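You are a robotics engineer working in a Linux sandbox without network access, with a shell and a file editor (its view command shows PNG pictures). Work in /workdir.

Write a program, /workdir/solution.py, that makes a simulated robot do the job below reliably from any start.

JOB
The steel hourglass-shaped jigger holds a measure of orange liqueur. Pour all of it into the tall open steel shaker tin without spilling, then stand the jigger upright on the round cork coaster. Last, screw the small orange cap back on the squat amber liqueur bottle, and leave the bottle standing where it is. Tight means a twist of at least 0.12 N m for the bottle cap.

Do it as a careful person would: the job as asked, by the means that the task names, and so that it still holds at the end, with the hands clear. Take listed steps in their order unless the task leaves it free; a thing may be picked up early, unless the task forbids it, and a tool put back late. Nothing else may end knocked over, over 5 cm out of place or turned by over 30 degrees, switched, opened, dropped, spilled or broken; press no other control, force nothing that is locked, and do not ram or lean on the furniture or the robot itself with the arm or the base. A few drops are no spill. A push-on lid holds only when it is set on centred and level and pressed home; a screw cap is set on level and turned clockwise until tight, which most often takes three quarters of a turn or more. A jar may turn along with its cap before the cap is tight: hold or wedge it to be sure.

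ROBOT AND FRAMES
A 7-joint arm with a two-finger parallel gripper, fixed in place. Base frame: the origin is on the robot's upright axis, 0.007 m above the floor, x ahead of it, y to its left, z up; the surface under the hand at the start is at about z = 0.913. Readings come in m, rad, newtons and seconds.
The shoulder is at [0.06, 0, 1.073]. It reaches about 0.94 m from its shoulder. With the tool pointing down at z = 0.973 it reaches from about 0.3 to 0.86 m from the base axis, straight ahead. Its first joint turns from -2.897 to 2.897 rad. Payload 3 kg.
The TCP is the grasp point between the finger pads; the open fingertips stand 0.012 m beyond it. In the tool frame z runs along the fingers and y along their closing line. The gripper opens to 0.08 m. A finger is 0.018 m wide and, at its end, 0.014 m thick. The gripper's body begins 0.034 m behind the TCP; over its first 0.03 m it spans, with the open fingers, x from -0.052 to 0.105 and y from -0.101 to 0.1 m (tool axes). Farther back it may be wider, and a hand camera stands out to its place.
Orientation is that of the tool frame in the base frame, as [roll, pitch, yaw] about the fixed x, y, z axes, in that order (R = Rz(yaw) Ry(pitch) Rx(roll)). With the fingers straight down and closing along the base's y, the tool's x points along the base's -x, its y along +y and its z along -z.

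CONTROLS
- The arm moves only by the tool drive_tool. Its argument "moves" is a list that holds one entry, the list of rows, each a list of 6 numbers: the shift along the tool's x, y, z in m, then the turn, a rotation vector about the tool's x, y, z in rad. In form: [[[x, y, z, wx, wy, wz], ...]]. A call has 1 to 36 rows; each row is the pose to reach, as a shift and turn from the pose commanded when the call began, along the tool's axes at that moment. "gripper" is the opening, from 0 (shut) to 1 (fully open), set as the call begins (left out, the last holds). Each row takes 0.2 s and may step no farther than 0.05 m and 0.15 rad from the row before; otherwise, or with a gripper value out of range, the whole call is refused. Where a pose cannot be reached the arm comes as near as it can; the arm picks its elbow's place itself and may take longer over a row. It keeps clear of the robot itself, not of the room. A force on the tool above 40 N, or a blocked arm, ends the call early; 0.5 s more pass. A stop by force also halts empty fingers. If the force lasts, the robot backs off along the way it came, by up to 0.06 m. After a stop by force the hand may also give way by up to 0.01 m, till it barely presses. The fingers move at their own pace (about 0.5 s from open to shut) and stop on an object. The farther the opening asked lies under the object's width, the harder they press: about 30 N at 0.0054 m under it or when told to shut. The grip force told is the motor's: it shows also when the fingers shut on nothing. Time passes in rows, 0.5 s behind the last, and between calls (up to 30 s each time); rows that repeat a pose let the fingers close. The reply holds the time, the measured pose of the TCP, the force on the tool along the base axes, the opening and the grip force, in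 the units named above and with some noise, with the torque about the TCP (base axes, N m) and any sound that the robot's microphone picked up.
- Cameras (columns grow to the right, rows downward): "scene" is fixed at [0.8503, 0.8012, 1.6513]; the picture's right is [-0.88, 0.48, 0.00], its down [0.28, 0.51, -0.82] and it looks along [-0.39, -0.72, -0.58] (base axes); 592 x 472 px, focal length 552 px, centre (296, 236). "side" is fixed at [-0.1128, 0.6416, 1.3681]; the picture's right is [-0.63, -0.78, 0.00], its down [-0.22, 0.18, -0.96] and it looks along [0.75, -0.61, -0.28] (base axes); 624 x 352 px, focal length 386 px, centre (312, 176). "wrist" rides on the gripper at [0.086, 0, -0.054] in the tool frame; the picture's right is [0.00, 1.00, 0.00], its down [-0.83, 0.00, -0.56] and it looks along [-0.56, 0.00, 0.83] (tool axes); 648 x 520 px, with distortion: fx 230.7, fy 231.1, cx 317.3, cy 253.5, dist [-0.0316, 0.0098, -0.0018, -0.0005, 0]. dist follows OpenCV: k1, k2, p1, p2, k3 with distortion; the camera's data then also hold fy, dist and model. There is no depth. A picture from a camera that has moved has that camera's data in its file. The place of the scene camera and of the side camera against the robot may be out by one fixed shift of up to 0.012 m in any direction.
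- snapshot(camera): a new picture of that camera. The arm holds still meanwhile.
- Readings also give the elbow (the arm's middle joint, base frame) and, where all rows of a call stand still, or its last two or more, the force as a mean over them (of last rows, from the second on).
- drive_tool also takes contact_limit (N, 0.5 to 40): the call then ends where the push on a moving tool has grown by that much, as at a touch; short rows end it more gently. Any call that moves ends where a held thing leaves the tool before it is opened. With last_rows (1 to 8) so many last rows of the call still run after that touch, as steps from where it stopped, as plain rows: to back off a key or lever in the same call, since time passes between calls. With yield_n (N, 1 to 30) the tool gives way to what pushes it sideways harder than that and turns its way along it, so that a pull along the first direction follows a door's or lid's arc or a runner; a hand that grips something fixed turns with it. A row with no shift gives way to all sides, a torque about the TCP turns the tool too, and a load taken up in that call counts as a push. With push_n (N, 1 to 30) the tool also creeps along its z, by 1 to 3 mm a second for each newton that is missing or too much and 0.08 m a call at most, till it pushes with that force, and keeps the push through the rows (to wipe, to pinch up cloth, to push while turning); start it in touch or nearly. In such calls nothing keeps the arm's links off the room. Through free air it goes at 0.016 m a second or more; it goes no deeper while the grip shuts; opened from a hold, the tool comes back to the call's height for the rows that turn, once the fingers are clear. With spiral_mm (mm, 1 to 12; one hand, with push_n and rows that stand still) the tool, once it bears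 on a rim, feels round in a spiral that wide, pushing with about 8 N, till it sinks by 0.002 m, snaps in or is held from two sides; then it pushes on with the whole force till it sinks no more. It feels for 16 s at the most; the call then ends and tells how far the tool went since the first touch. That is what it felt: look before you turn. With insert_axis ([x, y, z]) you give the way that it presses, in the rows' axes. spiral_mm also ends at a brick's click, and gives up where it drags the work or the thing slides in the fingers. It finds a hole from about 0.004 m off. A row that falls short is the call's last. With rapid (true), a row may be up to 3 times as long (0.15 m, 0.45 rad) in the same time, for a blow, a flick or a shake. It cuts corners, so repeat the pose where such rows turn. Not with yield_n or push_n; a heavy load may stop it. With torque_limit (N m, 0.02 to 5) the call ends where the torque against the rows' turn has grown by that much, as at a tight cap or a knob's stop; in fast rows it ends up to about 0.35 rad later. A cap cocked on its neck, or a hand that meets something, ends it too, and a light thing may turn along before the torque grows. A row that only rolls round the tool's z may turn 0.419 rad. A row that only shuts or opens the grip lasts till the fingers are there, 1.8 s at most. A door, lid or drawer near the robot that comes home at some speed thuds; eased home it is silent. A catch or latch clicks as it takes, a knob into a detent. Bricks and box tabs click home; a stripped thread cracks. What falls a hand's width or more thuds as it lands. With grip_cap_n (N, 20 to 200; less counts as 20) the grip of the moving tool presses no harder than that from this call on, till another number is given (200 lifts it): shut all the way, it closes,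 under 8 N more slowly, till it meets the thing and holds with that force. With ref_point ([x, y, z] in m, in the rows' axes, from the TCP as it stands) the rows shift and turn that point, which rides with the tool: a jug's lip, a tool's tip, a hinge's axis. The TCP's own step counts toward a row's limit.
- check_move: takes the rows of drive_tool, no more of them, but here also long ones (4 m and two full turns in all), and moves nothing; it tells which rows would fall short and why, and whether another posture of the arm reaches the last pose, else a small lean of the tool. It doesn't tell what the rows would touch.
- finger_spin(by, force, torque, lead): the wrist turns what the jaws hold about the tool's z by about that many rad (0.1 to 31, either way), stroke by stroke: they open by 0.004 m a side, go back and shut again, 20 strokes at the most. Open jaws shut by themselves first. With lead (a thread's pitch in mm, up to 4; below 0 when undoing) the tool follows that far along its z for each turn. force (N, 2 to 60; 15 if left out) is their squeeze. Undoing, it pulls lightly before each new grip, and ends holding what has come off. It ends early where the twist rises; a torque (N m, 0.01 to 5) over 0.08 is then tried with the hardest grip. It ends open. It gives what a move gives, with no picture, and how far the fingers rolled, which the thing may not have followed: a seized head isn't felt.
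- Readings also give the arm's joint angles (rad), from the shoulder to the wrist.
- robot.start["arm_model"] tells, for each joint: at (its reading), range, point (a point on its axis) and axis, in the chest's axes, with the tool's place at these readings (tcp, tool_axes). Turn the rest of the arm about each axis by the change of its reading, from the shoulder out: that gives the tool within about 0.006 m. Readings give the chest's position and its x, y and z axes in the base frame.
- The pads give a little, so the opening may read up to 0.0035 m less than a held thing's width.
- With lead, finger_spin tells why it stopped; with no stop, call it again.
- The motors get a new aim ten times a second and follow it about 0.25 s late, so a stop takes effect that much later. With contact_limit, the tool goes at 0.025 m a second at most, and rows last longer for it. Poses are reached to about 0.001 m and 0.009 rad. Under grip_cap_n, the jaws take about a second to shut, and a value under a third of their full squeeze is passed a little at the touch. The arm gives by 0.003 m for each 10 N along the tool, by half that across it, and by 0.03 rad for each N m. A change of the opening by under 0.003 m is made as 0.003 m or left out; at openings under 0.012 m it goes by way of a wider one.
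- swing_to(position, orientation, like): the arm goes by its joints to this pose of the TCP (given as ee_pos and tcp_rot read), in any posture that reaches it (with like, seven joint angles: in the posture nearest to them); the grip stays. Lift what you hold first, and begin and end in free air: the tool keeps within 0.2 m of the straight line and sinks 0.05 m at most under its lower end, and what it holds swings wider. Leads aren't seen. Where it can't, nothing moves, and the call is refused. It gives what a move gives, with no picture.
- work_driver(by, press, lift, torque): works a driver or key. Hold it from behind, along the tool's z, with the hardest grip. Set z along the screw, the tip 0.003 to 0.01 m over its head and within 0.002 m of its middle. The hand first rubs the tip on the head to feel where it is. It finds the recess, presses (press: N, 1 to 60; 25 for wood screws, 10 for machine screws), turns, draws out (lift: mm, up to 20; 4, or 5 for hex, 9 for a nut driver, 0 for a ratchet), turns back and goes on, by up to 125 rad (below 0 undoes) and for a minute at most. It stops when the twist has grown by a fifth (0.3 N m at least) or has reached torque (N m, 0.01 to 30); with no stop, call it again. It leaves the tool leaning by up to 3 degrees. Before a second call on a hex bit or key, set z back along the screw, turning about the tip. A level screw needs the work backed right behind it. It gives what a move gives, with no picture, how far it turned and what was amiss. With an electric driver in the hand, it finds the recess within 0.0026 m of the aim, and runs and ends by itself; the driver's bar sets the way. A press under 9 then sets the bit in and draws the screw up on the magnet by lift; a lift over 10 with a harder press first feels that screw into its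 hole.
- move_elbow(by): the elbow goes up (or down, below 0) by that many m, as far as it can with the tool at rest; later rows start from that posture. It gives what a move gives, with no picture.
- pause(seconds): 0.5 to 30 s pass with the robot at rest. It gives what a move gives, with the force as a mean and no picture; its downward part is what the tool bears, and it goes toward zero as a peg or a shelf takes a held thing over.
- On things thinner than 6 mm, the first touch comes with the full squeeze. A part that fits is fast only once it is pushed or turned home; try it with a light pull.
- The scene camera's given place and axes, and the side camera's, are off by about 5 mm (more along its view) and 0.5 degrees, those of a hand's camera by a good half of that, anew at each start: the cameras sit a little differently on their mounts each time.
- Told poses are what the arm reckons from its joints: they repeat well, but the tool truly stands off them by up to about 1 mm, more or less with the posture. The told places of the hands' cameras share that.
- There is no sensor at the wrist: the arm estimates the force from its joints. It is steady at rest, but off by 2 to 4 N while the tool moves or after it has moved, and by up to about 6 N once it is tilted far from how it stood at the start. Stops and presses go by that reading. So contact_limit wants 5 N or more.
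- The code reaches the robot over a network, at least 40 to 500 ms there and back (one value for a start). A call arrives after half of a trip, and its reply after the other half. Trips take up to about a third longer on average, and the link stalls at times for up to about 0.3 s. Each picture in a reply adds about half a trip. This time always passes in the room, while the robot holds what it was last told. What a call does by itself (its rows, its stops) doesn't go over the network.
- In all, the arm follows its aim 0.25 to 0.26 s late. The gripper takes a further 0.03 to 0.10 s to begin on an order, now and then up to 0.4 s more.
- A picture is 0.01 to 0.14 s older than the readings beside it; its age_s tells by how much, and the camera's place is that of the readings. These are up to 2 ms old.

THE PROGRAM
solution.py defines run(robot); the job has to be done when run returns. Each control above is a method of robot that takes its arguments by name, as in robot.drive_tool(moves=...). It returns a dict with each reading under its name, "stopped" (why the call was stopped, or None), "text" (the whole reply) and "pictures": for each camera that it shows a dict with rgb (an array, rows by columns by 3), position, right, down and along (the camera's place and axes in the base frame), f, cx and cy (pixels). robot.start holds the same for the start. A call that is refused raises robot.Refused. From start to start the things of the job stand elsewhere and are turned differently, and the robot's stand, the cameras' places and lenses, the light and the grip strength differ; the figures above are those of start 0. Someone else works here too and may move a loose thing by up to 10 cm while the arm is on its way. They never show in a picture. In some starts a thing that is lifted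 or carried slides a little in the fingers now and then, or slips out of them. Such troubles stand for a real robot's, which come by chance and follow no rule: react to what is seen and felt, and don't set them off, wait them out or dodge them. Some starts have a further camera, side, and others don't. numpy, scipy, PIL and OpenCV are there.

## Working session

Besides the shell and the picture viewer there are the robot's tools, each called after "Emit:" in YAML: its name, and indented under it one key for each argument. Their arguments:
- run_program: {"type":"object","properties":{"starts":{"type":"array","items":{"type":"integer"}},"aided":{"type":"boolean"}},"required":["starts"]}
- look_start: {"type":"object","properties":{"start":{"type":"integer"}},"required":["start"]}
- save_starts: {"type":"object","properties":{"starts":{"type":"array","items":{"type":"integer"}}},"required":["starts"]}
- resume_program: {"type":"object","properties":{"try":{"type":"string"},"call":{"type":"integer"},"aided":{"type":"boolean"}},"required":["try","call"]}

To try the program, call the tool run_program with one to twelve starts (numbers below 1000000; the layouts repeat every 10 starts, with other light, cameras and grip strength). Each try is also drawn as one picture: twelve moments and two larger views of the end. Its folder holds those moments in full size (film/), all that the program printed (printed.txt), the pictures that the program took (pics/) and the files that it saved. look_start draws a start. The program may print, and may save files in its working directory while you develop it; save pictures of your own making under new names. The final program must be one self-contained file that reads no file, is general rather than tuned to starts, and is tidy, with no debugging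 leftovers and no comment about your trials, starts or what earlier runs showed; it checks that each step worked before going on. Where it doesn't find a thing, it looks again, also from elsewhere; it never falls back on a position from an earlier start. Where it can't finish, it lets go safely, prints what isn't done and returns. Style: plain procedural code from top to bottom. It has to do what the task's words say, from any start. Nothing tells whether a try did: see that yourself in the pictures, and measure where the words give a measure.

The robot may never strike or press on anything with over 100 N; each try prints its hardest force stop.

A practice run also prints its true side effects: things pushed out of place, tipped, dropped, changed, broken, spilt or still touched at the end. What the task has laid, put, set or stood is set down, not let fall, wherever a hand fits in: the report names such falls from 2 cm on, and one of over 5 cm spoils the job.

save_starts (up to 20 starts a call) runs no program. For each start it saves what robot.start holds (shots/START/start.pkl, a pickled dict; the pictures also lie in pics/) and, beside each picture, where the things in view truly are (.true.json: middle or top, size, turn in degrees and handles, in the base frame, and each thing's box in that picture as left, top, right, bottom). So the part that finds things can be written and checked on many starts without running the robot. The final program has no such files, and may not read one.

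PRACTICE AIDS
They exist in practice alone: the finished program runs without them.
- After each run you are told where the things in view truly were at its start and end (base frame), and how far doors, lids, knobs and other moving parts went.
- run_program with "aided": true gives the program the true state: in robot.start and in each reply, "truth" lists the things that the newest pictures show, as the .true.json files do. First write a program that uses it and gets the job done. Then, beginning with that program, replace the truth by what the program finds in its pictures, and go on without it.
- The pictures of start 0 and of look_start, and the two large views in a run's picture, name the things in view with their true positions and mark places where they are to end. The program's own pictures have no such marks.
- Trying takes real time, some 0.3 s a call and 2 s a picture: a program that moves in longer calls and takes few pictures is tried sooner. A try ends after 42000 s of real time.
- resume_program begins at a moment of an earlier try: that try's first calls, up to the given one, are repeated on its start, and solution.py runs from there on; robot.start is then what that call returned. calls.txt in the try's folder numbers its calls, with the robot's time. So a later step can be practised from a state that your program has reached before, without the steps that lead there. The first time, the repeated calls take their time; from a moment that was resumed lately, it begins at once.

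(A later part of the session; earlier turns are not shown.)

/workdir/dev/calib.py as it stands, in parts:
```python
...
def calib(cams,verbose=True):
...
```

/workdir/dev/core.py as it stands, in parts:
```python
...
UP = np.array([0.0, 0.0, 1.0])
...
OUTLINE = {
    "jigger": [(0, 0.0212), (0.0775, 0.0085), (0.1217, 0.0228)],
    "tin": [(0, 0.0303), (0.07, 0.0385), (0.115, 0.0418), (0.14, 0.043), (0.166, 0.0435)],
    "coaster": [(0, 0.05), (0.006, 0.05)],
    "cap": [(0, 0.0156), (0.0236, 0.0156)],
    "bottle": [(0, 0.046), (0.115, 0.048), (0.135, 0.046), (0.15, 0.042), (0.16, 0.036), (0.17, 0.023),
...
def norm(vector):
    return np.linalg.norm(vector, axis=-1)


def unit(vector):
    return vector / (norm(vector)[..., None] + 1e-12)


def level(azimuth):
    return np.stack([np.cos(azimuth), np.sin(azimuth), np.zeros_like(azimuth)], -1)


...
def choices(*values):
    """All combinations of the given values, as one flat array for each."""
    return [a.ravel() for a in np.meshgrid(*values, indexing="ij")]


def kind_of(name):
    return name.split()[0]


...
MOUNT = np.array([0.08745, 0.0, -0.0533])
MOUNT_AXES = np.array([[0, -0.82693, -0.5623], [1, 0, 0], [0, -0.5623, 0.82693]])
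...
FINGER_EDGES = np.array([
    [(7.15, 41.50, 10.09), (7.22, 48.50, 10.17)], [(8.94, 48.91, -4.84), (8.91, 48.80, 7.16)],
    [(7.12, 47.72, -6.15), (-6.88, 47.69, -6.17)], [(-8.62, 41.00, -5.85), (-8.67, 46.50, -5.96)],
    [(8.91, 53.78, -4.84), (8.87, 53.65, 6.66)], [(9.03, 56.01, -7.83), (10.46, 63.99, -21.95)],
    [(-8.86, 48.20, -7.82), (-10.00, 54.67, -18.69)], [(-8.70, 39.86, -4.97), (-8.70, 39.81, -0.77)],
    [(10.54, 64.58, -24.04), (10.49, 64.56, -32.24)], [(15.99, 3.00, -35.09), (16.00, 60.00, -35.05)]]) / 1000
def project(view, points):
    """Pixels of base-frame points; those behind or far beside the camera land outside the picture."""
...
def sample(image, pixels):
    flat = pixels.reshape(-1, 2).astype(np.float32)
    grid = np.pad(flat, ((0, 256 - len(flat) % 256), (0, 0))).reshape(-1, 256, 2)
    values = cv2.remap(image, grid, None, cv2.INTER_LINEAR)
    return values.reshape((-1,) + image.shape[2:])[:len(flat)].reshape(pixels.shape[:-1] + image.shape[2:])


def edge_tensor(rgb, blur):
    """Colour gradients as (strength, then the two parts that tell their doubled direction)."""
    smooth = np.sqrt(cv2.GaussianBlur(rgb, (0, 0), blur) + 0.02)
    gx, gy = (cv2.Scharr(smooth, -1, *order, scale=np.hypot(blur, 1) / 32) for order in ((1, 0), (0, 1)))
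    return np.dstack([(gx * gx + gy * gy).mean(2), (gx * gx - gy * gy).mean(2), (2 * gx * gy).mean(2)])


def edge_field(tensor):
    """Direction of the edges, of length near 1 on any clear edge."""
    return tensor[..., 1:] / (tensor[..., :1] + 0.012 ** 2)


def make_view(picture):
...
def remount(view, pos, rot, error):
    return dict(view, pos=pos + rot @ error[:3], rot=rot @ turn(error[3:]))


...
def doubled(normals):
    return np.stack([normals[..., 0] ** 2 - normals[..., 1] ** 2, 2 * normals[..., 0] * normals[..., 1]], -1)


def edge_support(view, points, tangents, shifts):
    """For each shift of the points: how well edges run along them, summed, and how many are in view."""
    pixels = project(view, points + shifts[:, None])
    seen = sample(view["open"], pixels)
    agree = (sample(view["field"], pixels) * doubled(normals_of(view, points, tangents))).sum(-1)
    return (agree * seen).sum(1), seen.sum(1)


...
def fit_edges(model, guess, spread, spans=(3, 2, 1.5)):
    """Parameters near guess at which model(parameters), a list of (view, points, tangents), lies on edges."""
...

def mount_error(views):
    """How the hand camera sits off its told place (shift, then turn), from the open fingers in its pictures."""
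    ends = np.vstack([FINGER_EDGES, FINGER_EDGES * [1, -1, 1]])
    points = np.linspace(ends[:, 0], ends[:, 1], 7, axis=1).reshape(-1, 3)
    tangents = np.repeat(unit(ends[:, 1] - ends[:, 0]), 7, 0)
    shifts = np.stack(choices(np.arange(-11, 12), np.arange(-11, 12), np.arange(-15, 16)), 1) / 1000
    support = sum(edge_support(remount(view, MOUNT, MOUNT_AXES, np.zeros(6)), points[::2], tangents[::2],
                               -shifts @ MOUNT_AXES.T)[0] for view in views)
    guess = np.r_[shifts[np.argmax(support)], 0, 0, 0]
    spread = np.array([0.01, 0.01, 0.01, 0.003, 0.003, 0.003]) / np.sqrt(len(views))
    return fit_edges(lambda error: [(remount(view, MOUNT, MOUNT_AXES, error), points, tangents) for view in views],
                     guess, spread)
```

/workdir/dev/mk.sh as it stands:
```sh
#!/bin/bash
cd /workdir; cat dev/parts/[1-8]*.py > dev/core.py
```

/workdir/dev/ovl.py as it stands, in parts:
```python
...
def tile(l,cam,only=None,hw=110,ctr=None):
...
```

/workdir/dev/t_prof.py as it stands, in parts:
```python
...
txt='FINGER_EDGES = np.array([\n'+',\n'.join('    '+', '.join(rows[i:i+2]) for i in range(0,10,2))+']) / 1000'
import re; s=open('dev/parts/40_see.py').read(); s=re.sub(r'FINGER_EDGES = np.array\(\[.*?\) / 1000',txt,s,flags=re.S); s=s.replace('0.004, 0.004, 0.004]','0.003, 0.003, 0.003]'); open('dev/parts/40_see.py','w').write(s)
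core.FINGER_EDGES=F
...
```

View /workdir/dev/z.png

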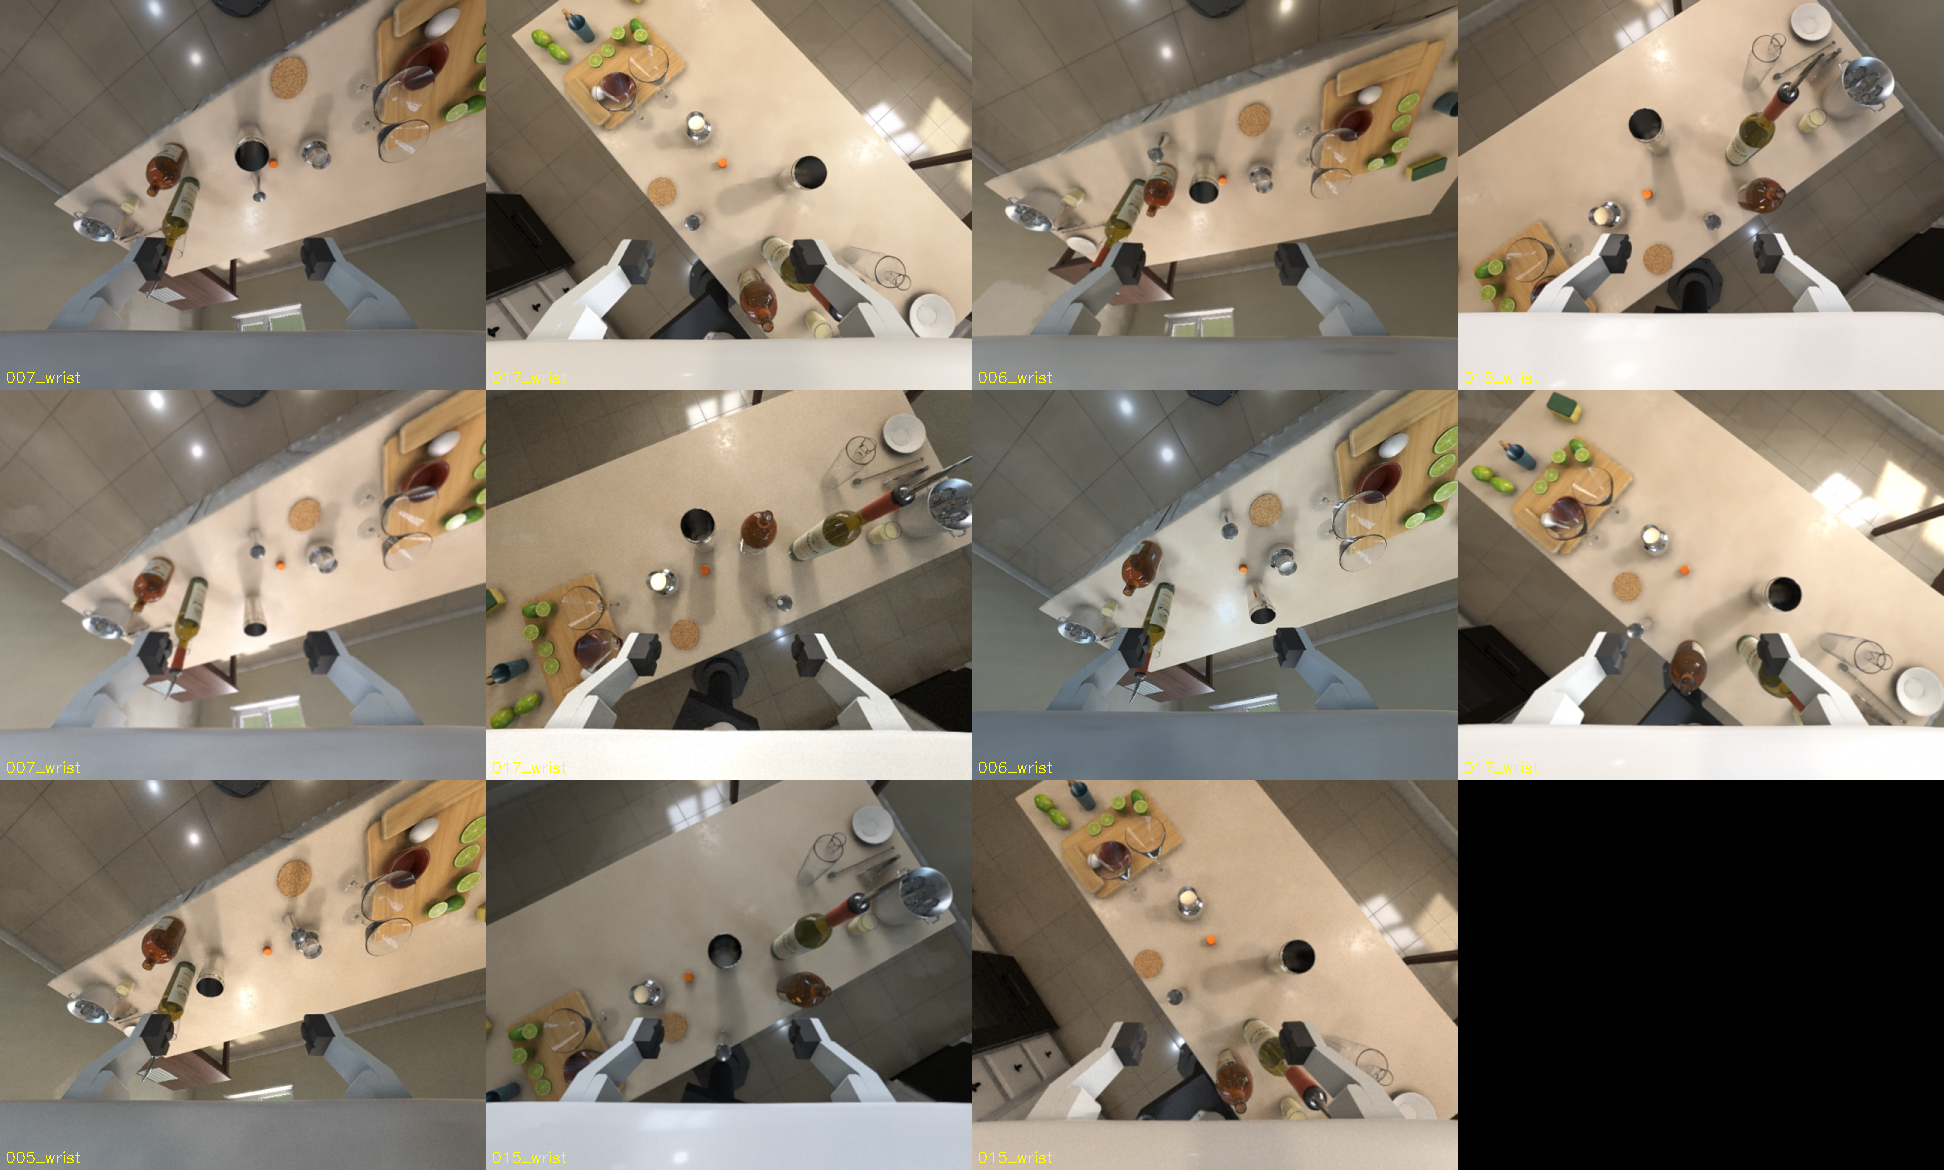

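```bash
cd /workdir && cat > dev/data.py <<'E'
import sys; sys.path.insert(0,'/workdir/dev')
import pickle, glob, json, time, numpy as np
np.set_printoptions(precision=3,suppress=True,linewidth=170)
NAMES={'jigger':'jigger','shaker tin':'tin','coaster':'coaster','orange liqueur bottle':'bottle','mezcal bottle':'mezcal','bottle pourer':'mezcal','bottle cap':'cap','shaker strainer top':'strainer','shaker cap':'strainer','pint glass':'pint'}
def rz(d): a=np.radians(d); return np.array([[np.cos(a),-np.sin(a)],[np.sin(a),np.cos(a)]])
REL={'cap':rz(133)@[.642-.836,.32-.049],'strainer':rz(133)@[.551-.836,.424-.049],'martini':rz(133)@[.345-.836,.453-.049],'martini 2':rz(135)@[.46-.865,.54-.039],'pint':rz(178)@[.634-.442,.119-.314]}
def truth_of(log):
    T={}; zt=None
    for l in log:
        for t in l.get('truth',[]):
            if t['name']=='shaker tin': zt=t['foot_top_z'][0]
            if t['name'] in NAMES and NAMES[t['name']] not in T:
                T[NAMES[t['name']]]=np.array(t.get('centre',t.get('top'))[:2])
                if NAMES[t['name']]=='mezcal': my=t['yaw']
    if 'mezcal' in T:
        for k,v in REL.items(): T.setdefault(k,T['mezcal']+rz(my)@v)
    return {k:np.r_[v,zt] for k,v in T.items()},zt
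E
cat > dev/t_col.py <<'E'
from data import *
from core import *
for f in sorted(glob.glob('runs/007_*/e3.pkl')):
    log=pickle.load(open(f,'rb')); T,zt=truth_of(log); vs=[make_view(l['pictures']['wrist']) for l in log[1:]]
    e=mount_error(vs); vs=[remount(v,*v['told'],e) for v in vs]
    px=np.vstack([v['rgb'][:300:3,::3].reshape(-1,3) for v in vs]); L=px.mean(1); w=np.median(px[L>np.percentile(L,70)],0)
    o=f[14:-7].ljust(3)+str((w*255).round().astype(int))
    for n,z,r in(('cap',.014,.004),('coaster',.006,.03),('bottle',.15,.015),('bottle',.2,.004),('mezcal',.32,.004),('mezcal',.24,.01),('tin',.166,.02),('jigger',.12,.01),('strainer',.05,.035)):
        pts=T[n]+z*UP+r*level(np.arange(8)*.785); c=[]
        for v in vs:
            u=project(v,pts); ok=(u[:,0]>0)&(u[:,0]<647)&(u[:,1]>0)&(u[:,1]<305); c.append(sample(v['rgb'],u)[ok])
        c=np.log(np.vstack(c)/w+0.04); F=np.c_[c[:,0]-c[:,1],c[:,1]-c[:,2],c[:,0]]
        o+=f' {n[:3]}'+(','.join(f'{x:.2f}' for x in np.median(F,0)) if len(F) else '-')
    print(o)
E
python3 dev/t_col.py
```

```text
0  [183 163 144] cap0.54,0.89,0.03 coa0.16,0.26,-0.06 bot0.34,0.26,-0.75 bot0.30,0.16,-1.04 mez0.53,0.16,-0.84 mez0.11,0.85,-0.82 tin-0.13,-0.12,-1.32 jig-0.10,-0.10,-0.75 str-0.05,-0.05,-0.44
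1  [230 207 177] cap0.55,0.88,-0.09 coa0.15,0.25,-0.18 bot0.17,0.09,-0.84 bot0.02,-0.02,-0.62 mez0.51,0.13,-0.75 mez0.02,0.34,-0.80 tin-0.08,-0.12,-1.37 jig-0.09,-0.10,-0.82 str-0.04,-0.06,-0.47
11 [201 174 145] cap0.60,1.05,-0.01 coa0.15,0.25,-0.15 bot0.15,0.08,-0.90 bot0.06,0.06,-0.72 mez0.50,0.13,-0.71 mez0.01,0.36,-0.80 tin-0.08,-0.11,-1.38 jig-0.10,-0.10,-0.81 str-0.04,-0.03,-0.37
19 [158 149 136] cap0.56,0.85,0.10 coa0.16,0.28,-0.07 bot0.28,0.16,-0.95 bot0.25,0.13,-0.91 mez0.51,0.13,-0.83 mez0.10,0.67,-0.87 tin-0.14,-0.13,-1.43 jig-0.12,-0.11,-0.70 str-0.05,-0.05,-0.42
2  [168 147 124] cap0.30,0.49,-0.04 coa0.16,0.27,-0.08 bot0.43,0.33,-0.79 bot0.42,0.28,-0.82 mez0.57,0.20,-0.84 mez0.13,0.88,-0.70 tin-0.11,-0.09,-1.31 jig-0.11,-0.11,-0.66 str-0.04,-0.04,-0.31
4  [202 181 163] cap0.50,0.77,0.15 coa0.16,0.26,-0.00 bot0.42,0.25,-0.79 bot0.43,0.31,-1.00 mez0.54,0.17,-0.77 mez0.13,0.84,-0.78 tin-0.11,-0.08,-1.41 jig-0.10,-0.10,-0.69 str-0.05,-0.05,-0.37
5  [210 188 161] cap0.56,0.88,-0.11 coa0.15,0.26,-0.03 bot0.50,0.42,-0.50 bot0.44,0.38,-0.79 mez0.51,0.16,-0.87 mez0.10,0.81,-0.71 tin-0.07,-0.06,-1.44 jig-0.12,-0.11,-0.69 str-0.05,-0.04,-0.53
53 [207 181 155] cap0.50,0.83,0.13 coa0.15,0.26,-0.14 bot0.32,0.23,-0.80 bot0.37,0.24,-0.94 mez0.54,0.16,-0.73 mez0.12,0.88,-0.64 tin-0.10,-0.11,-1.49 jig-0.10,-0.11,-0.84 str-0.05,-0.05,-0.53
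6  [194 187 173] cap0.53,0.78,0.02 coa0.16,0.27,-0.07 bot0.35,0.30,-0.60 bot0.33,0.19,-0.97 mez0.52,0.15,-0.83 mez0.11,0.79,-0.69 tin-0.08,-0.08,-1.44 jig-0.11,-0.10,-0.75 str-0.06,-0.05,-0.49
7  [224 201 173] cap0.58,0.98,0.01 coa0.16,0.26,-0.16 bot0.19,0.08,-0.87 bot0.20,0.06,-0.99 mez0.50,0.11,-0.65 mez-0.03,0.29,-1.01 tin-0.01,-0.06,-2.27 jig-0.10,-0.10,-0.72 str-0.04,-0.06,-0.38
8  [208 183 154] cap0.48,0.79,0.11 coa0.19,0.28,-0.20 bot0.40,0.31,-0.74 bot0.28,0.14,-1.03 mez0.55,0.18,-0.76 mez0.13,0.90,-0.74 tin-0.07,-0.11,-1.62 jig-0.08,-0.07,-0.83 str-0.05,-0.06,-0.51
```

```bash
cd /workdir && cat > dev/parts/50_find.py <<'E'


# ---------------------------------------------------------------- finding things

# Colours as least and greatest log(red / green), log(green / blue) and log(red), each against the counter's.
COLOURS = {
    "orange": [(0.28, 0.42, -0.9), (9, 9, 9)],
    "cork": [(0.08, 0.13, -0.8), (0.32, 0.55, 9)],
    "amber": [(0.11, 0.02, -9), (9, 9, -0.35)],
    "red": [(0.33, -9, -9), (9, 0.35, -0.2)],
    "olive": [(-9, 0.22, -9), (0.22, 9, -0.4)],
    "dark": [(-9, -9, -9), (0.08, 0.1, -0.95)],
    "steel": [(-9, -9, -1.3), (-0.03, -0.02, 9)],
}
# What each thing shows: heights of its ring edges, and patches of colour as (colour, height, radius).
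RINGS = {"jigger": [0.1217, 0], "tin": [0.166], "coaster": [0.006], "cap": [0.0236, 0], "bottle": [0.218, 0],
         "mezcal": [0.35, 0], "strainer": [0.097, 0], "martini": [0.165, 0.003], "pint": [0.15]}
PATCHES = {"jigger": [("steel", 0.12, 0.012)], "tin": [("dark", 0.166, 0.03)], "coaster": [("cork", 0.006, 0.035)],
           "cap": [("orange", 0.014, 0.007)], "bottle": [("amber", 0.135, 0.03), ("amber", 0.19, 0.006)],
           "mezcal": [("red", 0.32, 0.007), ("olive", 0.235, 0.018)], "strainer": [("steel", 0.05, 0.032)],
           "martini": [], "pint": []}


def counter_colour(views):
    pixels = np.vstack([view["rgb"][::3, ::3][view["open"][::3, ::3] > 0] for view in views])
    light = pixels.mean(1)
    return np.median(pixels[light > np.percentile(light, 75)], 0)


def colour_match(job, rgb, colour):
    red, green, blue = np.moveaxis(np.log(rgb / job["colour"] + 0.04), -1, 0)
    tint = np.stack([red - green, green - blue, red], -1)
    least, greatest = COLOURS[colour]
    return np.clip(np.minimum(tint - least, greatest - tint).min(-1) / 0.05 + 0.5, 0, 1)


def hand_view(job, view, opening, load=None):
    """A view of the hand camera, put in its true place, with the hand and its load masked out."""
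    own = remount(view, MOUNT, MOUNT_AXES, job["mount"])
    mask = np.ones(view["open"].shape, np.uint8)
    pad = np.stack(choices([-0.009, 0.009], [0, 0.0145], [-0.007, 0.0115]), 1)
    shank = np.vstack([pad[::2] + [0, 0.001, 0], np.stack(choices([-0.011, 0.011], [0.008, 0.026], [-0.021, -0.036]), 1)])
    blocks = [(block + [0, opening / 2, 0]) * [1, side, 1] for block in (pad, shank) for side in (-1, 1)]
    for block in blocks + ([] if load is None else [load]):
        cv2.fillConvexPoly(mask, cv2.convexHull(project(own, block).round().astype(np.int32)), 0)
    mask[int(project(own, FINGER_EDGES[-1, 1] * [[1, 1, 1], [1, -1, 1]])[:, 1].min()) - 2:] = 0
    mask = cv2.erode(mask, np.ones((7, 7), np.uint8), borderValue=0)
    return dict(remount(view, *view["told"], job["mount"]), open=mask.astype(np.float32))


def hidden(job, kind, points, eye):
    """Which points, given like the eye from the foot of a thing, lie behind that thing."""
    steps = np.geomspace(0.004, 0.45, 45)[:, None]
    ray = points[:, None] + np.minimum(steps, norm(eye - points)[:, None, None]) * unit(eye - points)[:, None]
    heights, radii = np.array(OUTLINE[kind]).T
    return (norm(ray[..., :2]) < np.interp(ray[..., 2], heights, radii, 0, 0) - 0.0007).any(1)


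def contour(job, kind, eye):
    """Points and directions of the edges that a thing shows to the eye, all given from its foot."""
    heights, radii = np.array(OUTLINE[kind]).T
    z = np.tile(np.linspace(0.002, max(RINGS[kind]) - 0.002, int(6 * heights[-1] / radii.max()) + 1), 2)
    r = np.interp(z, heights, radii)
    slope = (np.interp(z + 1e-4, heights, radii) - r) / 1e-4
    cosine = (r + slope * (eye[2] - z)) / (norm(eye[:2]) + 1e-9)
    outward = level(np.arctan2(eye[1], eye[0]) + np.repeat([-1, 1], len(z) // 2) * np.arccos(np.clip(cosine, -1, 1)))
    flank = r[:, None] * outward + np.outer(z, UP)
    shown = np.abs(cosine) < 0.98
    points, tangents = [flank[shown]], [unit(np.cross(outward - np.outer(slope, UP), flank - eye))[shown]]
    outward = level(np.linspace(0, 2 * np.pi, 60, endpoint=False))
    for height in RINGS[kind]:
        points.append(np.interp(height, heights, radii) * outward + height * UP)
        tangents.append(np.cross(UP, outward))
    points, tangents = np.vstack(points), np.vstack(tangents)
    shown = ~hidden(job, kind, points, eye)
    return points[shown], tangents[shown]


def in_sight(job, name, points, eye):
    """Which base-frame points no other known thing hides from the eye."""
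    shown = np.ones(len(points), bool)
    for other, place in job["things"].items():
        if other != name:
            shown &= ~hidden(job, kind_of(other), points - place, eye - place)
    return shown


def contours(job, name, place, views):
    """For each view, the edges of a thing at place that nothing else hides: (view, points, directions)."""
    parts = []
    for view in views:
        points, tangents = contour(job, kind_of(name), view["pos"] - place)
        shown = in_sight(job, name, points + place, view["pos"])
        parts.append((view, points[shown] + place, tangents[shown]))
    return parts


def likeness(job, name, place, views):
    """How well the views show a thing at place: its edges (up to 1), its colours (up to 1), edge points seen."""
    agree, seen = np.sum([edge_support(*part, np.zeros((1, 3))) for part in contours(job, name, place, views)], 0)[:, 0]
    match, count = 0.0, 0.0
    for colour, height, radius in PATCHES[kind_of(name)]:
        points = place + height * UP + radius * np.sqrt(np.linspace(0.1, 1, 24))[:, None] * level(2.4 * np.arange(24))
        for view in views:
            pixels = project(view, points)
            weight = sample(view["open"], pixels) * in_sight(job, name, points, view["pos"])
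            match, count = match + weight @ colour_match(job, sample(view["rgb"], pixels), colour), count + weight.sum()
    return agree / (seen + 5), (match + 0.5) / (count + 1), seen


def refine(job, name, place, views, scope, leeway=0.0003):
    """The place within about scope at which a thing's edges fit the views; its height may give by leeway."""
    shifts = np.stack(choices(np.linspace(-scope, scope, 21), np.linspace(-scope, scope, 21), [0.0]), 1)
    agree, seen = np.sum([edge_support(*part, shifts) for part in contours(job, name, place, views)], 0)
    place = place + shifts[np.argmax(agree / (seen + 20) - norm(shifts))]
    parts = contours(job, name, place, views)
    return place + fit_edges(lambda shift: [(view, points + shift, tangents) for view, points, tangents in parts],
                             np.zeros(3), np.array([0.003, 0.003, leeway]))


def evidence(job, kind, views, grid):
    """For each place of a level grid, how much its top ring and its colours speak for a thing standing there."""
    step = norm(grid[0, 1] - grid[0, 0])
    heights, radii = np.array(OUTLINE[kind]).T
    rows, columns = np.mgrid[-22:23, -22:23] * step
    away, direction = np.hypot(rows, columns), doubled(unit(np.dstack([columns, rows])))
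    total = 0
    for colour, height, radius in [(None, RINGS[kind][0], np.interp(RINGS[kind][0], heights, radii))] + PATCHES[kind]:
        kernel = 1.0 * (away <= radius) if colour else np.exp(-0.5 * ((away - radius) / 0.002) ** 2)
        kernel /= kernel.sum()
        votes, seen = 0, 0
        for view in views:
            pixels = project(view, grid + height * UP)
            flat, mask = sample(view["rgb"], pixels), sample(view["open"], pixels)
            vote = colour_match(job, flat, colour)[..., None] if colour else edge_field(edge_tensor(flat, 0.6))
            votes, seen = votes + vote * mask[..., None], seen + mask
        kernels = [kernel] if colour else [kernel * direction[..., 0], kernel * direction[..., 1]]
        votes = sum(cv2.filter2D(votes[..., i], -1, k) for i, k in enumerate(kernels))
        total = total + (0.4 if colour == "steel" else 1) * votes / (cv2.filter2D(seen, -1, kernel) + 1.5)
    return total


def candidates(job, name, views, centre, count=5, leeway=0.0003):
    """The likeliest places of a thing round centre, best first, each with its edge and colour likeness."""
    rows, columns = np.mgrid[-0.75:0.75:0.0035, -0.75:0.75:0.0035]
    grid = np.dstack([columns + centre[0], rows + centre[1], np.full(rows.shape, job["counter"])])
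    votes = evidence(job, kind_of(name), views, grid)
    for other, place in job["things"].items():
        if other not in (name, "coaster"):
            votes[norm(grid - place) < OUTLINE[kind_of(other)][0][1] + OUTLINE[kind_of(name)][0][1] - 0.005] = 0
    found = []
    for _ in range(count):
        place = grid[np.unravel_index(np.argmax(votes), votes.shape)]
        votes[norm(grid - place) < 0.025] = 0
        place = refine(job, name, place, views, 0.012, leeway)
        found.append((place,) + likeness(job, name, place, views)[:2])
    return sorted(found, key=lambda entry: -entry[1] * min(1, 0.3 + 1.4 * entry[2]))
E
dev/mk.sh; cat > dev/t_find.py <<'E'
from data import *
from core import *
import multiprocessing as mp
cv2.setNumThreads(1)
def one(f):
    log=pickle.load(open(f,'rb')); T,zt=truth_of(log); vs=[make_view(l['pictures']['wrist']) for l in log[1:]]
    job=dict(mount=mount_error(vs),things={},counter=0.92); vs=[hand_view(job,v,0.08) for v in vs]; job['colour']=counter_colour(vs)
    c=np.mean([v['pos'] for v in vs[3:]],0); out={}; t=time.time()
    for n in('coaster','tin','bottle','mezcal','cap','strainer','martini','martini 2','jigger','pint'):
        C=candidates(job,n,vs,c,leeway=0.02 if n=='coaster' else 0.0003); p=C[0][0]
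        if n=='coaster': p=refine(job,n,p,vs,0.003,0.02); job['counter']=p[2]
        job['things'][n]=p; o=[x for x in C if norm(x[0]-p)>0.02][0]
        out[n]=f"{f[14:-7]:3} err {((p-T[n])*1e3).round(1)!s:22} {C[0][1]:.2f} {C[0][2]:.2f} | {o[1]:.2f} {o[2]:.2f}"
    return out,time.time()-t
R=mp.Pool(2).map(one,sorted(glob.glob('runs/007_*/e3.pkl')))
K=list(R[0][0])
for i in range(0,10,3):
    print(K[i:i+3])
    for r,t in R: print('  '.join(r[n] for n in K[i:i+3]))
print(t)
E
export OMP_NUM_THREADS=1 OPENBLAS_NUM_THREADS=1; time python3 dev/t_find.py
```

```text
multiprocessing.pool.RemoteTraceback: 
"""
Traceback (most recent call last):
  File "/workdir/dev/t_find.py", line 12, in one
    job['things'][n]=p; o=[x for x in C if norm(x[0]-p)>0.02][0]
                          ~~~~~~~~~~~~~~~~~~~~~~~~~~~~~~~~~~~^^^
IndexError: list index out of range
"""

The above exception was the direct cause of the following exception:

Traceback (most recent call last):
  File "/workdir/dev/t_find.py", line 15, in <module>
    R=mp.Pool(2).map(one,sorted(glob.glob('runs/007_*/e3.pkl')))
IndexError: list index out of range

real	0m7.870s
user	0m14.193s
sys	0m0.889s
```

```bash
cd /workdir && sed -i 's/if norm(x\[0\]-p)>0.02\]\[0\]/if norm(x[0]-p)>0.02]+[(0,0,0)]; o=o[0]/' dev/t_find.py && sed -i 's/votes\[norm(grid - place) < 0.025\] = 0/votes[norm(grid - place) < OUTLINE[kind_of(name)][0][1]] = 0/' dev/parts/50_find.py && dev/mk.sh && export OMP_NUM_THREADS=1 OPENBLAS_NUM_THREADS=1; time python3 dev/t_find.py
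```

```text
['coaster', 'tin', 'bottle']
0   err [ 0.2  0.7 -2.4]       0.79 1.00 | 0.21 0.84  0   err [ 0.8 -0.  -1.9]       0.68 0.95 | 0.00 0.00  0   err [ 1.9 -1.5 -2.4]       0.67 0.81 | 0.09 0.70
1   err [ 0.1  1.  -5.3]       0.78 1.00 | 0.31 0.85  1   err [ 2.3 -0.7 -4.9]       0.72 0.99 | 0.19 0.93  1   err [-1.3 -6.2 -5.6]       0.41 0.70 | 0.09 0.33
11  err [ 0.   1.  -7.6]       0.79 0.97 | 0.30 0.85  11  err [ 4.5 -0.1 -6. ]       0.73 0.96 | 0.16 0.78  11  err [ -3.5 -11.1  -7.9]    0.26 0.62 | 0.16 0.72
19  err [-0.8 -1.  -1.2]       0.70 1.00 | 0.17 0.82  19  err [-0.7  1.5 -1.2]       0.70 0.96 | 0.00 0.00  19  err [ 0.7 -1.3 -1.3]       0.60 0.82 | 0.10 0.62
2   err [-1.  -1.2 -3.6]       0.81 1.00 | 0.25 0.95  2   err [ 1.2 -0.1 -3.3]       0.72 0.92 | 0.00 0.00  2   err [ 1.  -2.3 -2.8]       0.61 0.91 | 0.11 0.62
4   err [ 0.8 -1.6 -3.3]       0.75 1.00 | 0.21 0.94  4   err [ 5.   2.4 -3.3]       0.74 1.00 | 0.00 0.00  4   err [ 2.6 -2.  -3.4]       0.68 0.94 | 0.11 0.78
5   err [-1.  -0.8 -3.5]       0.78 1.00 | 0.21 0.97  5   err [ 2.2  0.3 -3.1]       0.73 0.95 | 0.14 0.70  5   err [ 1.6 -1.3 -1.6]       0.64 0.83 | 0.16 0.68
53  err [-1.5 -0.6 -1.4]       0.85 1.00 | 0.20 0.87  53  err [-0.4  1.3 -2.1]       0.77 0.99 | 0.17 0.64  53  err [ 0.2 -0.3 -1. ]       0.68 0.84 | 0.10 0.60
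6   err [ 0.9 -2.2 -1.3]       0.77 1.00 | 0.30 0.95  6   err [ 1.7 -1.5 -1.6]       0.74 1.00 | 0.00 0.00  6   err [ 1.2 -3.1 -0.9]       0.67 0.83 | 0.16 0.84
7   err [ 0.1  1.8 -4.5]       0.78 1.00 | 0.18 0.90  7   err [ 0.1 -1.7 -4.2]       0.64 0.83 | 0.17 0.95  7   err [-1.1 -0.5 -3.2]       0.56 0.82 | 0.08 0.59
8   err [ 0.4 -0.4 -1.6]       0.80 1.00 | 0.18 0.99  8   err [ 0.6  0.9 -1.2]       0.70 0.98 | 0.00 0.00  8   err [ 0.7 -1.5 -1.5]       0.65 0.84 | 0.14 0.87
['mezcal', 'cap', 'strainer']
0   err [-1.1 -1.  -1.7]       0.82 0.85 | 0.19 0.76  0   err [-3.  -0.6 -1.7]       0.74 0.98 | 0.59 0.01  0   err [ 2.3  0.5 -2.1]       0.50 0.42 | 0.20 0.91
1   err [ 1.4  0.2 -4.1]       0.63 0.76 | 0.22 0.27  1   err [-2.6  1.3 -4.9]       0.76 1.00 | 0.45 0.01  1   err [-3.   1.5 -5. ]       0.47 0.36 | 0.25 0.97
11  err [ 1.5  1.3 -7.1]       0.62 0.77 | 0.18 0.32  11  err [-2.2  3.2 -7.8]       0.76 1.00 | 0.55 0.01  11  err [-4.   4.3 -7.2]       0.53 0.40 | 0.24 0.99
19  err [-2.4 -0.9 -1. ]       0.76 0.78 | 0.20 0.75  19  err [ 0.5  0.5 -0.6]       0.73 1.00 | 0.53 0.01  19  err [ 1.1 -0.  -1.3]       0.42 0.43 | 0.28 0.96
2   err [-0.3 -2.  -2.7]       0.79 0.71 | 0.36 0.50  2   err [-3.9 -2.5 -3.1]       0.59 0.80 | 0.30 0.00  2   err [-4.4 -4.4 -3.3]       0.47 0.48 | 0.17 0.91
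4   err [ 1.6 -1.2 -1.9]       0.79 0.79 | 0.30 0.41  4   err [-0.4 -0.3 -3.3]       0.65 0.83 | 0.31 0.01  4   err [ 2.1  1.1 -3.2]       0.48 0.31 | 0.14 0.96
5   err [ 0.9 -1.4 -1.4]       0.78 0.81 | 0.21 0.57  5   err [ 0.1 -0.3 -3.4]       0.81 1.00 | 0.74 0.50  5   err [ 0.7  0.4 -2.9]       0.51 0.50 | 0.15 0.87
53  err [-1.7  0.4 -0.2]       0.81 0.97 | 0.24 0.47  53  err [-4.3 -1.6 -1.2]       0.77 1.00 | 0.66 0.02  53  err [-1.1  0.1 -1.5]       0.57 0.40 | 0.14 0.97
6   err [-1.  -2.4 -0.7]       0.81 0.96 | 0.08 0.12  6   err [ 0.6 -1.6 -1.1]       0.71 0.84 | 0.55 0.01  6   err [ 1.5 -1.9 -1.2]       0.56 0.39 | 0.14 0.96
7   err [ 0.3  0.  -4. ]       0.67 0.68 | 0.16 0.34  7   err [ 1.9  0.3 -4. ]       0.76 1.00 | 0.38 0.01  7   err [ 3.6  0.5 -3.9]       0.46 0.45 | 0.30 0.94
8   err [-0.9 -0.5 -0.7]       0.82 0.94 | 0.22 0.16  8   err [ 0.2  1.3 -1.5]       0.70 0.85 | 0.56 0.01  8   err [ 1.2  0.6 -1.6]       0.47 0.47 | 0.20 0.42
['martini', 'martini 2', 'jigger']
0   err [-3.  -4.9 -2.1]       0.46 0.50 | 0.45 0.50  0   err [ 1.8  0.5 -1.9]       0.46 0.50 | 0.17 0.50  0   err [ 1.5  0.5 -2.5]       0.55 1.00 | 0.11 0.99
1   err [-6.6  1.4 -4.6]       0.38 0.50 | 0.38 0.50  1   err [ 1.9  0.5 -4.9]       0.38 0.50 | 0.20 0.50  1   err [ 1.4  1.4 -4.9]       0.48 0.98 | 0.11 0.40
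11  err [-7.8  2.  -7.6]       0.36 0.50 | 0.34 0.50  11  err [ 1.4  1.3 -7.6]       0.34 0.50 | 0.28 0.50  11  err [ 0.4  2.  -6.4]       0.58 0.99 | 0.08 0.47
19  err [ 1.9  0.  -1.3]       0.42 0.50 | 0.38 0.50  19  err [ 6.3  5.7 -0.8]       0.40 0.50 | 0.16 0.50  19  err [-0.6  0.7 -0.8]       0.42 0.99 | 0.13 0.99
2   err [-6.4 -4.2 -3.4]       0.39 0.50 | 0.39 0.50  2   err [ 0.4  0.1 -3.1]       0.43 0.50 | 0.17 0.50  2   err [ 1.  -2.9 -3.1]       0.46 1.00 | 0.12 0.99
4   err [-4.7 -3.2 -3.1]       0.41 0.50 | 0.39 0.50  4   err [ 4.6  0.7 -2.7]       0.41 0.50 | 0.13 0.50  4   err [ 2.1  0.8 -3.1]       0.48 0.95 | 0.11 0.96
5   err [-1.5 -2.4 -3.2]       0.47 0.50 | 0.43 0.50  5   err [ 5.3  2.6 -3.7]       0.48 0.50 | 0.13 0.50  5   err [-0.1 -1.6 -3.1]       0.52 1.00 | 0.12 0.96
53  err [70.7 79.7 -1.3]       0.43 0.50 | 0.42 0.50  53  err [-75.  -87.7  -1.3]    0.42 0.50 | 0.15 0.50  53  err [ 0.4 -0.1 -1.5]       0.54 0.98 | 0.26 0.91
6   err [ 1.7 -1.6 -0.9]       0.43 0.50 | 0.42 0.50  6   err [ 8.3  2.4 -1.1]       0.49 0.50 | 0.18 0.50  6   err [ 0.7 -0.9 -1.6]       0.52 1.00 | 0.13 0.65
7   err [117.7   9.   -4.3]    0.36 0.50 | 0.33 0.50  7   err [-104.2   -7.    -4. ] 0.33 0.50 | 0.23 0.50  7   err [ 2.9  2.2 -3.9]       0.40 0.98 | 0.09 0.54
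8   err [ 0.4 -0.8 -1. ]       0.47 0.50 | 0.44 0.50  8   err [ 5.6  6.7 -1.5]       0.48 0.50 | 0.24 0.50  8   err [ 1.1  1.1 -1.6]       0.33 0.85 | 0.13 0.67
['pint']
0   err [-0.7  1.1 -2.2]       0.59 0.50 | 0.20 0.50
1   err [ 0.6 -2.8 -5.4]       0.70 0.50 | 0.41 0.50
11  err [ 2.4 -2.2 -7.1]       0.68 0.50 | 0.22 0.50
19  err [-3.8 -1.  -1.2]       0.55 0.50 | 0.17 0.50
2   err [-0.6 -1.  -3.5]       0.49 0.50 | 0.25 0.50
4   err [ 5.1  1.6 -3. ]       0.46 0.50 | 0.18 0.50
5   err [ 4.7 -3.8 -3.3]       0.54 0.50 | 0.25 0.50
53  err [-2.6  1.1 -1.6]       0.64 0.50 | 0.25 0.50
6   err [-1.6 -5.8 -1.2]       0.57 0.50 | 0.18 0.50
7   err [-4.8 -4.  -4.4]       0.72 0.50 | 0.38 0.50
8   err [-0.6 -0.8 -1.5]       0.57 0.50 | 0.18 0.50
8.606614828109741
real	0m58.221s
user	1m44.233s
sys	0m1.363s
```

```bash
cd /workdir && cat > dev/t_z.py <<'E'
from data import *
from core import *
import core, calib
import multiprocessing as mp
cv2.setNumThreads(1)
def one(f):
    log=pickle.load(open(f,'rb')); T,zt=truth_of(log); v0=[make_view(l['pictures']['wrist']) for l in log[1:]]
    job=dict(mount=mount_error(v0),things=dict(T),counter=zt); vs=[hand_view(job,v,0.08) for v in v0]
    o=f[14:-7].ljust(3)+f" age {np.mean([l['pictures']['wrist']['age_s'] for l in log[1:]]):.2f} "
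    for n,rg in(('coaster',[.006]),('coaster',[.006,0]),('tin',None),('bottle',None),('mezcal',None),('jigger',None),('cap',None)):
        if rg: core.RINGS[n]=rg
        o+=f' {n[:3]} {(refine(job,n,T[n],vs,0.004,0.02)[2]-zt)*1e3:5.1f}'
    x=calib.calib([l['pictures']['wrist'] for l in log],False)
    mv=[norm(v['told'][0]-(np.array(l['ee_pos'])+Rotation.from_euler('xyz',l['tcp_rot']).as_matrix()@MOUNT))*1e3 for v,l in zip(v0,log[1:])]
    return o+f"  {(job['mount']*1e3).round(1)} sift rot {(x[3:]*1e3).round(1)} moved {np.round(mv,1)}"
print('\n'.join(mp.Pool(2).map(one,sorted(glob.glob('runs/007_*/e3.pkl')))))
E
export OMP_NUM_THREADS=1 OPENBLAS_NUM_THREADS=1; time python3 dev/t_z.py
```

```text
0   age 0.04  coa  -2.4 coa  -2.7 tin  -1.3 bot  -2.3 mez   1.6 jig  -2.5 cap   1.8  [ 1.8  4.3  1.3  0.6 -0.7 -1.4] sift rot [ 2.2  0.2 -4.3] moved [0.6 1.2 0.1 0.4 1.2 0.9]
1   age 0.03  coa  -5.2 coa  -5.0 tin  -3.4 bot   0.2 mez   0.5 jig  -3.8 cap  -3.1  [ 0.7  3.6  3.9 -1.   2.8  2. ] sift rot [-3.2  5.5 -0.1] moved [0.3 0.4 0.4 0.7 0.7 0.5]
11  age 0.12  coa  -7.4 coa  -7.4 tin  -4.5 bot   0.1 mez  -0.7 jig  -4.2 cap  -8.3  [-1.5  2.   2.4 -0.2  0.3  3.9] sift rot [-7.8 -1.3  3.8] moved [0.2 0.3 0.4 0.2 0.5 0.4]
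19  age 0.03  coa  -1.2 coa  -0.8 tin  -1.2 bot  -1.5 mez   4.5 jig   0.2 cap   2.1  [-1.4  2.2 -4.6  1.7 -0.7 -2.3] sift rot [-0.9  2.4 -4.6] moved [0.9 0.7 0.2 0.3 0.3 1.1]
2   age 0.03  coa  -3.3 coa  -3.1 tin  -2.5 bot  -1.9 mez  -0.3 jig  -1.5 cap   0.1  [-0.   0.9 -0.7  2.4 -1.  -3.3] sift rot [ 0.   0.4 -4.8] moved [0.3 0.7 0.3 0.3 0.2 1.5]
4   age 0.03  coa  -3.2 coa  -3.5 tin  -2.9 bot  -3.5 mez   2.1 jig  -1.6 cap  -3.5  [-0.   2.2  1.4  1.1  1.3  1.8] sift rot [-0.1  4.7  3.3] moved [0.7 0.3 0.1 0.4 0.1 0.2]
5   age 0.04  coa  -3.5 coa  -2.9 tin  -2.4 bot  -0.2 mez  -0.1 jig  -1.8 cap  -2.8  [-1.3  0.3  0.8 -2.2 -2.4 -3.9] sift rot [-2.4 -1.6 -3.5] moved [0.7 0.3 1.2 0.2 0.4 0.3]
53  age 0.04  coa  -1.4 coa  -1.1 tin  -3.1 bot  -0.6 mez   0.7 jig  -1.7 cap  -0.6  [ 2.5  4.1 -6.5 -1.5 -0.3  1.6] sift rot [-2.9 -2.7  1.8] moved [0.1 0.1 0.8 0.3 0.5 0.6]
6   age 0.13  coa  -1.3 coa  -1.3 tin  -2.0 bot  -0.4 mez   0.3 jig  -2.3 cap  -0.1  [-1.1  2.  -5.1 -2.5  0.7  0.3] sift rot [-1.4  1.5 -0. ] moved [1.4 0.7 0.9 0.6 0.4 1.1]
7   age 0.12  coa  -4.1 coa  -3.2 tin  -3.2 bot   1.0 mez   0.8 jig  -1.3 cap  -2.5  [ 2.1  0.5 -1.2  1.5 -2.  -3.9] sift rot [11.5  2.4 -6.9] moved [0.6 0.5 0.5 0.5 0.2 0.4]
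8   age 0.05  coa  -1.6 coa  -1.6 tin   0.1 bot  -1.1 mez   3.4 jig  -0.4 cap   0.0  [ 0.3  5.1 -1.7 -2.7  1.1 -0.9] sift rot [-4.5  8.  -1.7] moved [0.4 0.4 0.7 0.1 0.2 0.4]
real	0m14.730s
user	0m24.346s
sys	0m2.320s
```

```bash
cd /workdir && python3 - <<'E'
p='dev/parts/40_see.py'; s=open(p).read()
a=s.index('def mount_error')
s=s[:a]+'''def finger_edges():
    ends = np.vstack([FINGER_EDGES, FINGER_EDGES * [1, -1, 1]])
    points = np.linspace(ends[:, 0], ends[:, 1], 7, axis=1).reshape(-1, 3)
    return points, np.repeat(unit(ends[:, 1] - ends[:, 0]), 7, 0)


def mount_error(views):
    """How the hand camera sits off its told place (shift, then turn), from the open fingers in its pictures."""
    points, tangents = finger_edges()
    shifts = np.stack(choices(np.arange(-11, 12), np.arange(-11, 12), np.arange(-15, 16)), 1) / 1000
    support = sum(edge_support(remount(view, MOUNT, MOUNT_AXES, np.zeros(6)), points[::2], tangents[::2],
                               -shifts @ MOUNT_AXES.T)[0] for view in views)
    return fit_edges(lambda error: [(remount(view, MOUNT, MOUNT_AXES, error), points, tangents) for view in views],
                     np.r_[shifts[np.argmax(support)], 0, 0, 0], np.repeat([0.01, 0.003], 3) / np.sqrt(len(views)))
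'''
open(p,'w').write(s)
p='dev/parts/50_find.py'; s=open(p).read()
s+='''

def fit_together(job, views):
    """Fit the camera's mount, the counter's height and the things' places at once to views with open fingers."""
    names = [name for name in ("coaster", "tin", "bottle", "mezcal", "jigger") if name in job["things"]]
    parts = [contours(job, name, job["things"][name], views) for name in names]
    fingers = finger_edges()
    merged = [(view, np.vstack([part[i][1] for part in parts]), np.vstack([part[i][2] for part in parts]),
               np.repeat(np.arange(len(names)), [len(part[i][1]) for part in parts])) for i, view in enumerate(views)]

    def shifts(values):
        return np.c_[values[7:].reshape(-1, 2), values[6] - np.array([job["things"][name][2] for name in names])]

    def model(values):
        return ([(remount(view, MOUNT, MOUNT_AXES, values[:6]), *fingers) for view in views]
                + [(remount(view, *view["told"], values[:6]), points + shifts(values)[owner], tangents)
                   for view, points, tangents, owner in merged])

    guess = np.r_[job["mount"], job["counter"], np.zeros(2 * len(names))]
    values = fit_edges(model, guess, np.r_[np.repeat([0.003, 0.001], 3), np.full(len(guess) - 6, 0.01)])
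    job["mount"], job["counter"] = values[:6], values[6]
    for name, shift in zip(names, shifts(values)):
        job["things"][name] = job["things"][name] + shift
'''
open(p,'w').write(s)
E
dev/mk.sh; cat > dev/t_z.py <<'E'
from data import *
from core import *
import core, calib
import multiprocessing as mp
cv2.setNumThreads(1)
def one(f):
    log=pickle.load(open(f,'rb')); T,zt=truth_of(log); v0=[make_view(l['pictures']['wrist']) for l in log[1:]]
    job=dict(mount=mount_error(v0),things={k:v-0.003*UP for k,v in T.items()},counter=zt-0.003); vs=[hand_view(job,v,0.08) for v in v0]
    t=time.time(); fit_together(job,vs)
    return f[14:-7].ljust(3)+f" {time.time()-t:.1f}s {(job['mount']*1e3).round(1)} z {(job['counter']-zt)*1e3:.1f} "+' '.join(str(((job['things'][n]-T[n])[:2]*1e3).round(1)) for n in('coaster','tin','bottle','mezcal','jigger'))
print('\n'.join(mp.Pool(2).map(one,sorted(glob.glob('runs/007_*/e3.pkl')))))
E
export OMP_NUM_THREADS=1 OPENBLAS_NUM_THREADS=1; time python3 dev/t_z.py
```

```text
0   0.4s [ 1.7  4.1  1.8  1.9  1.9 -2.1] z -3.0 [0.  0.9] [0.9 0.1] [ 2.  -0.7] [ 0.5 -0.7] [1.9 0.3]
1   0.5s [ 0.8  3.2  1.  -4.8  5.2  1.9] z 2.4 [-0.4 -2.1] [-0.4 -1.5] [-1.  -0.8] [-1.5 -1.2] [-0.2 -0.2]
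11  0.4s [-2.1 -0.1  4.1 -2.9  0.2  4.8] z -6.1 [ 0.5 -0. ] [3.7 0.3] [-0.   0.1] [1.5 1.3] [1.1 1.5]
19  0.5s [-1.4 -0.4  4.   4.2  2.6 -3.8] z -11.4 [0.8 1.7] [2.  2.8] [4.2 0.4] [3.  0.7] [2.8 1.9]
2   0.4s [ 0.4 -1.   3.2  2.2  1.4 -5.3] z -6.6 [-0.3  0.1] [1.1 0.3] [ 2.4 -0.2] [ 1.9 -0.3] [ 2.6 -0.3]
4   0.6s [ 0.6 -0.8 11.6  2.3  3.3  1.8] z -13.1 [3.8 1. ] [9. 4.] [ 7.2 -1.1] [6.7 0.4] [5.6 2.2]
5   0.4s [-0.9 -1.9  7.6 -3.3 -1.4 -4.8] z -8.2 [1.6 0.3] [3.2 1.2] [ 4.  -0.1] [ 3.7 -0.5] [ 1.9 -0.2]
53  0.4s [ 3.5  2.5 -2.1 -0.2 -1.9  2.2] z -6.7 [-0.2  0.2] [1.6 1.7] [ 2.  -0.3] [ 1.1 -0.1] [1.5 0.4]
6   0.4s [ 0.3  0.4  1.3 -0.3  0.7 -0.9] z -9.0 [ 2.8 -0.4] [3.9 0.2] [ 4.5 -2. ] [ 3.6 -1.7] [3. 0.]
7   0.5s [ 2.3  0.7 -6.8 -1.5  1.6 -6.5] z 5.7 [-1.7 -2.3] [-0.1 -2.1] [-1.3 -1.9] [-2.4 -0.6] [-0.1 -0.8]
8   0.4s [ 0.2  3.5  3.2 -2.1  4.5 -1.4] z -6.3 [1.  1.3] [2.7 2.2] [2.2 0. ] [2.1 0.3] [2.2 2.2]
real	0m9.095s
user	0m15.121s
sys	0m1.164s
```

```bash
cd /workdir && python3 - <<'E'
p='dev/parts/50_find.py'; s=open(p).read()
s=s.replace("    fingers = finger_edges()\n","    fingers, whole = finger_edges(), [dict(view, open=np.ones_like(view[\"open\"])) for view in views]\n").replace("*fingers) for view in views]","*fingers) for view in whole]")
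open(p,'w').write(s)
E
dev/mk.sh; export OMP_NUM_THREADS=1 OPENBLAS_NUM_THREADS=1; python3 dev/t_z.py
```

```text
0   0.4s [ 1.4  4.4  1.2  2.   2.2 -2.5] z -2.2 [-0.2  0.6] [ 0.6 -0.1] [ 1.8 -0.6] [ 0.3 -0.6] [1.5 0.2]
1   0.5s [ 0.3  3.5  4.  -2.5  6.2  1. ] z -0.5 [-0.  -1.4] [ 0.5 -0.3] [ 0.  -0.2] [-0.2 -0.5] [0.5 0.5]
11  0.5s [-1.3  2.   2.5 -1.  -0.8  4.5] z -2.9 [ 0.3 -1.4] [ 2.6 -0.5] [-0.   0.1] [1.1 1.1] [0.9 0.7]
19  0.5s [-2.   2.4 -4.6  3.1  3.5 -3.9] z -0.7 [-2.  -0.6] [-2.3  1.8] [0.3 0.2] [-1.2  0.3] [-0.1  1. ]
2   0.5s [-0.6  0.9 -0.7  2.9  2.8 -5.3] z -1.7 [-1.6 -1. ] [-0.8 -0.3] [ 0.2 -0.7] [-0.4 -0.5] [ 0.9 -0.9]
4   0.5s [-0.5  2.2  1.4  0.6  5.1  1.3] z 0.1 [-0. -2.] [0.6 1.2] [ 1.5 -0.8] [ 1.1 -0. ] [1.2 0.4]
5   0.5s [-1.5  0.2  0.9 -4.2 -0.5 -4.8] z 0.2 [-0.7 -1.4] [-0.5 -0.4] [ 0.2 -1.1] [-0.2 -0.7] [-1.1 -0.9]
53  0.4s [ 2.6  4.2 -6.5 -0.3 -0.4  2.2] z -1.0 [-1.6 -0.5] [-0.8  1.1] [-0.2 -0.2] [-1.4 -0. ] [-0.1  0.2]
6   0.4s [-1.4  2.1 -5.2 -1.7  3.1 -0.5] z -0.9 [ 0.6 -1.9] [ 0.7 -1.7] [ 1.3 -2.6] [-0.6 -2. ] [ 0.5 -1. ]
7   0.6s [ 1.4  0.5 -1.3  1.8  3.2 -6.4] z -0.4 [-0.5 -0.4] [ 1.5 -0.7] [ 0.2 -0.3] [-0.9 -0.2] [1.1 1.1]
8   0.4s [-0.2  5.1 -1.7 -2.8  5.2 -1.9] z -0.2 [-0.4 -0.1] [0.3 1.6] [ 0.2 -0.3] [-0.6  0.2] [0.3 0.8]
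```

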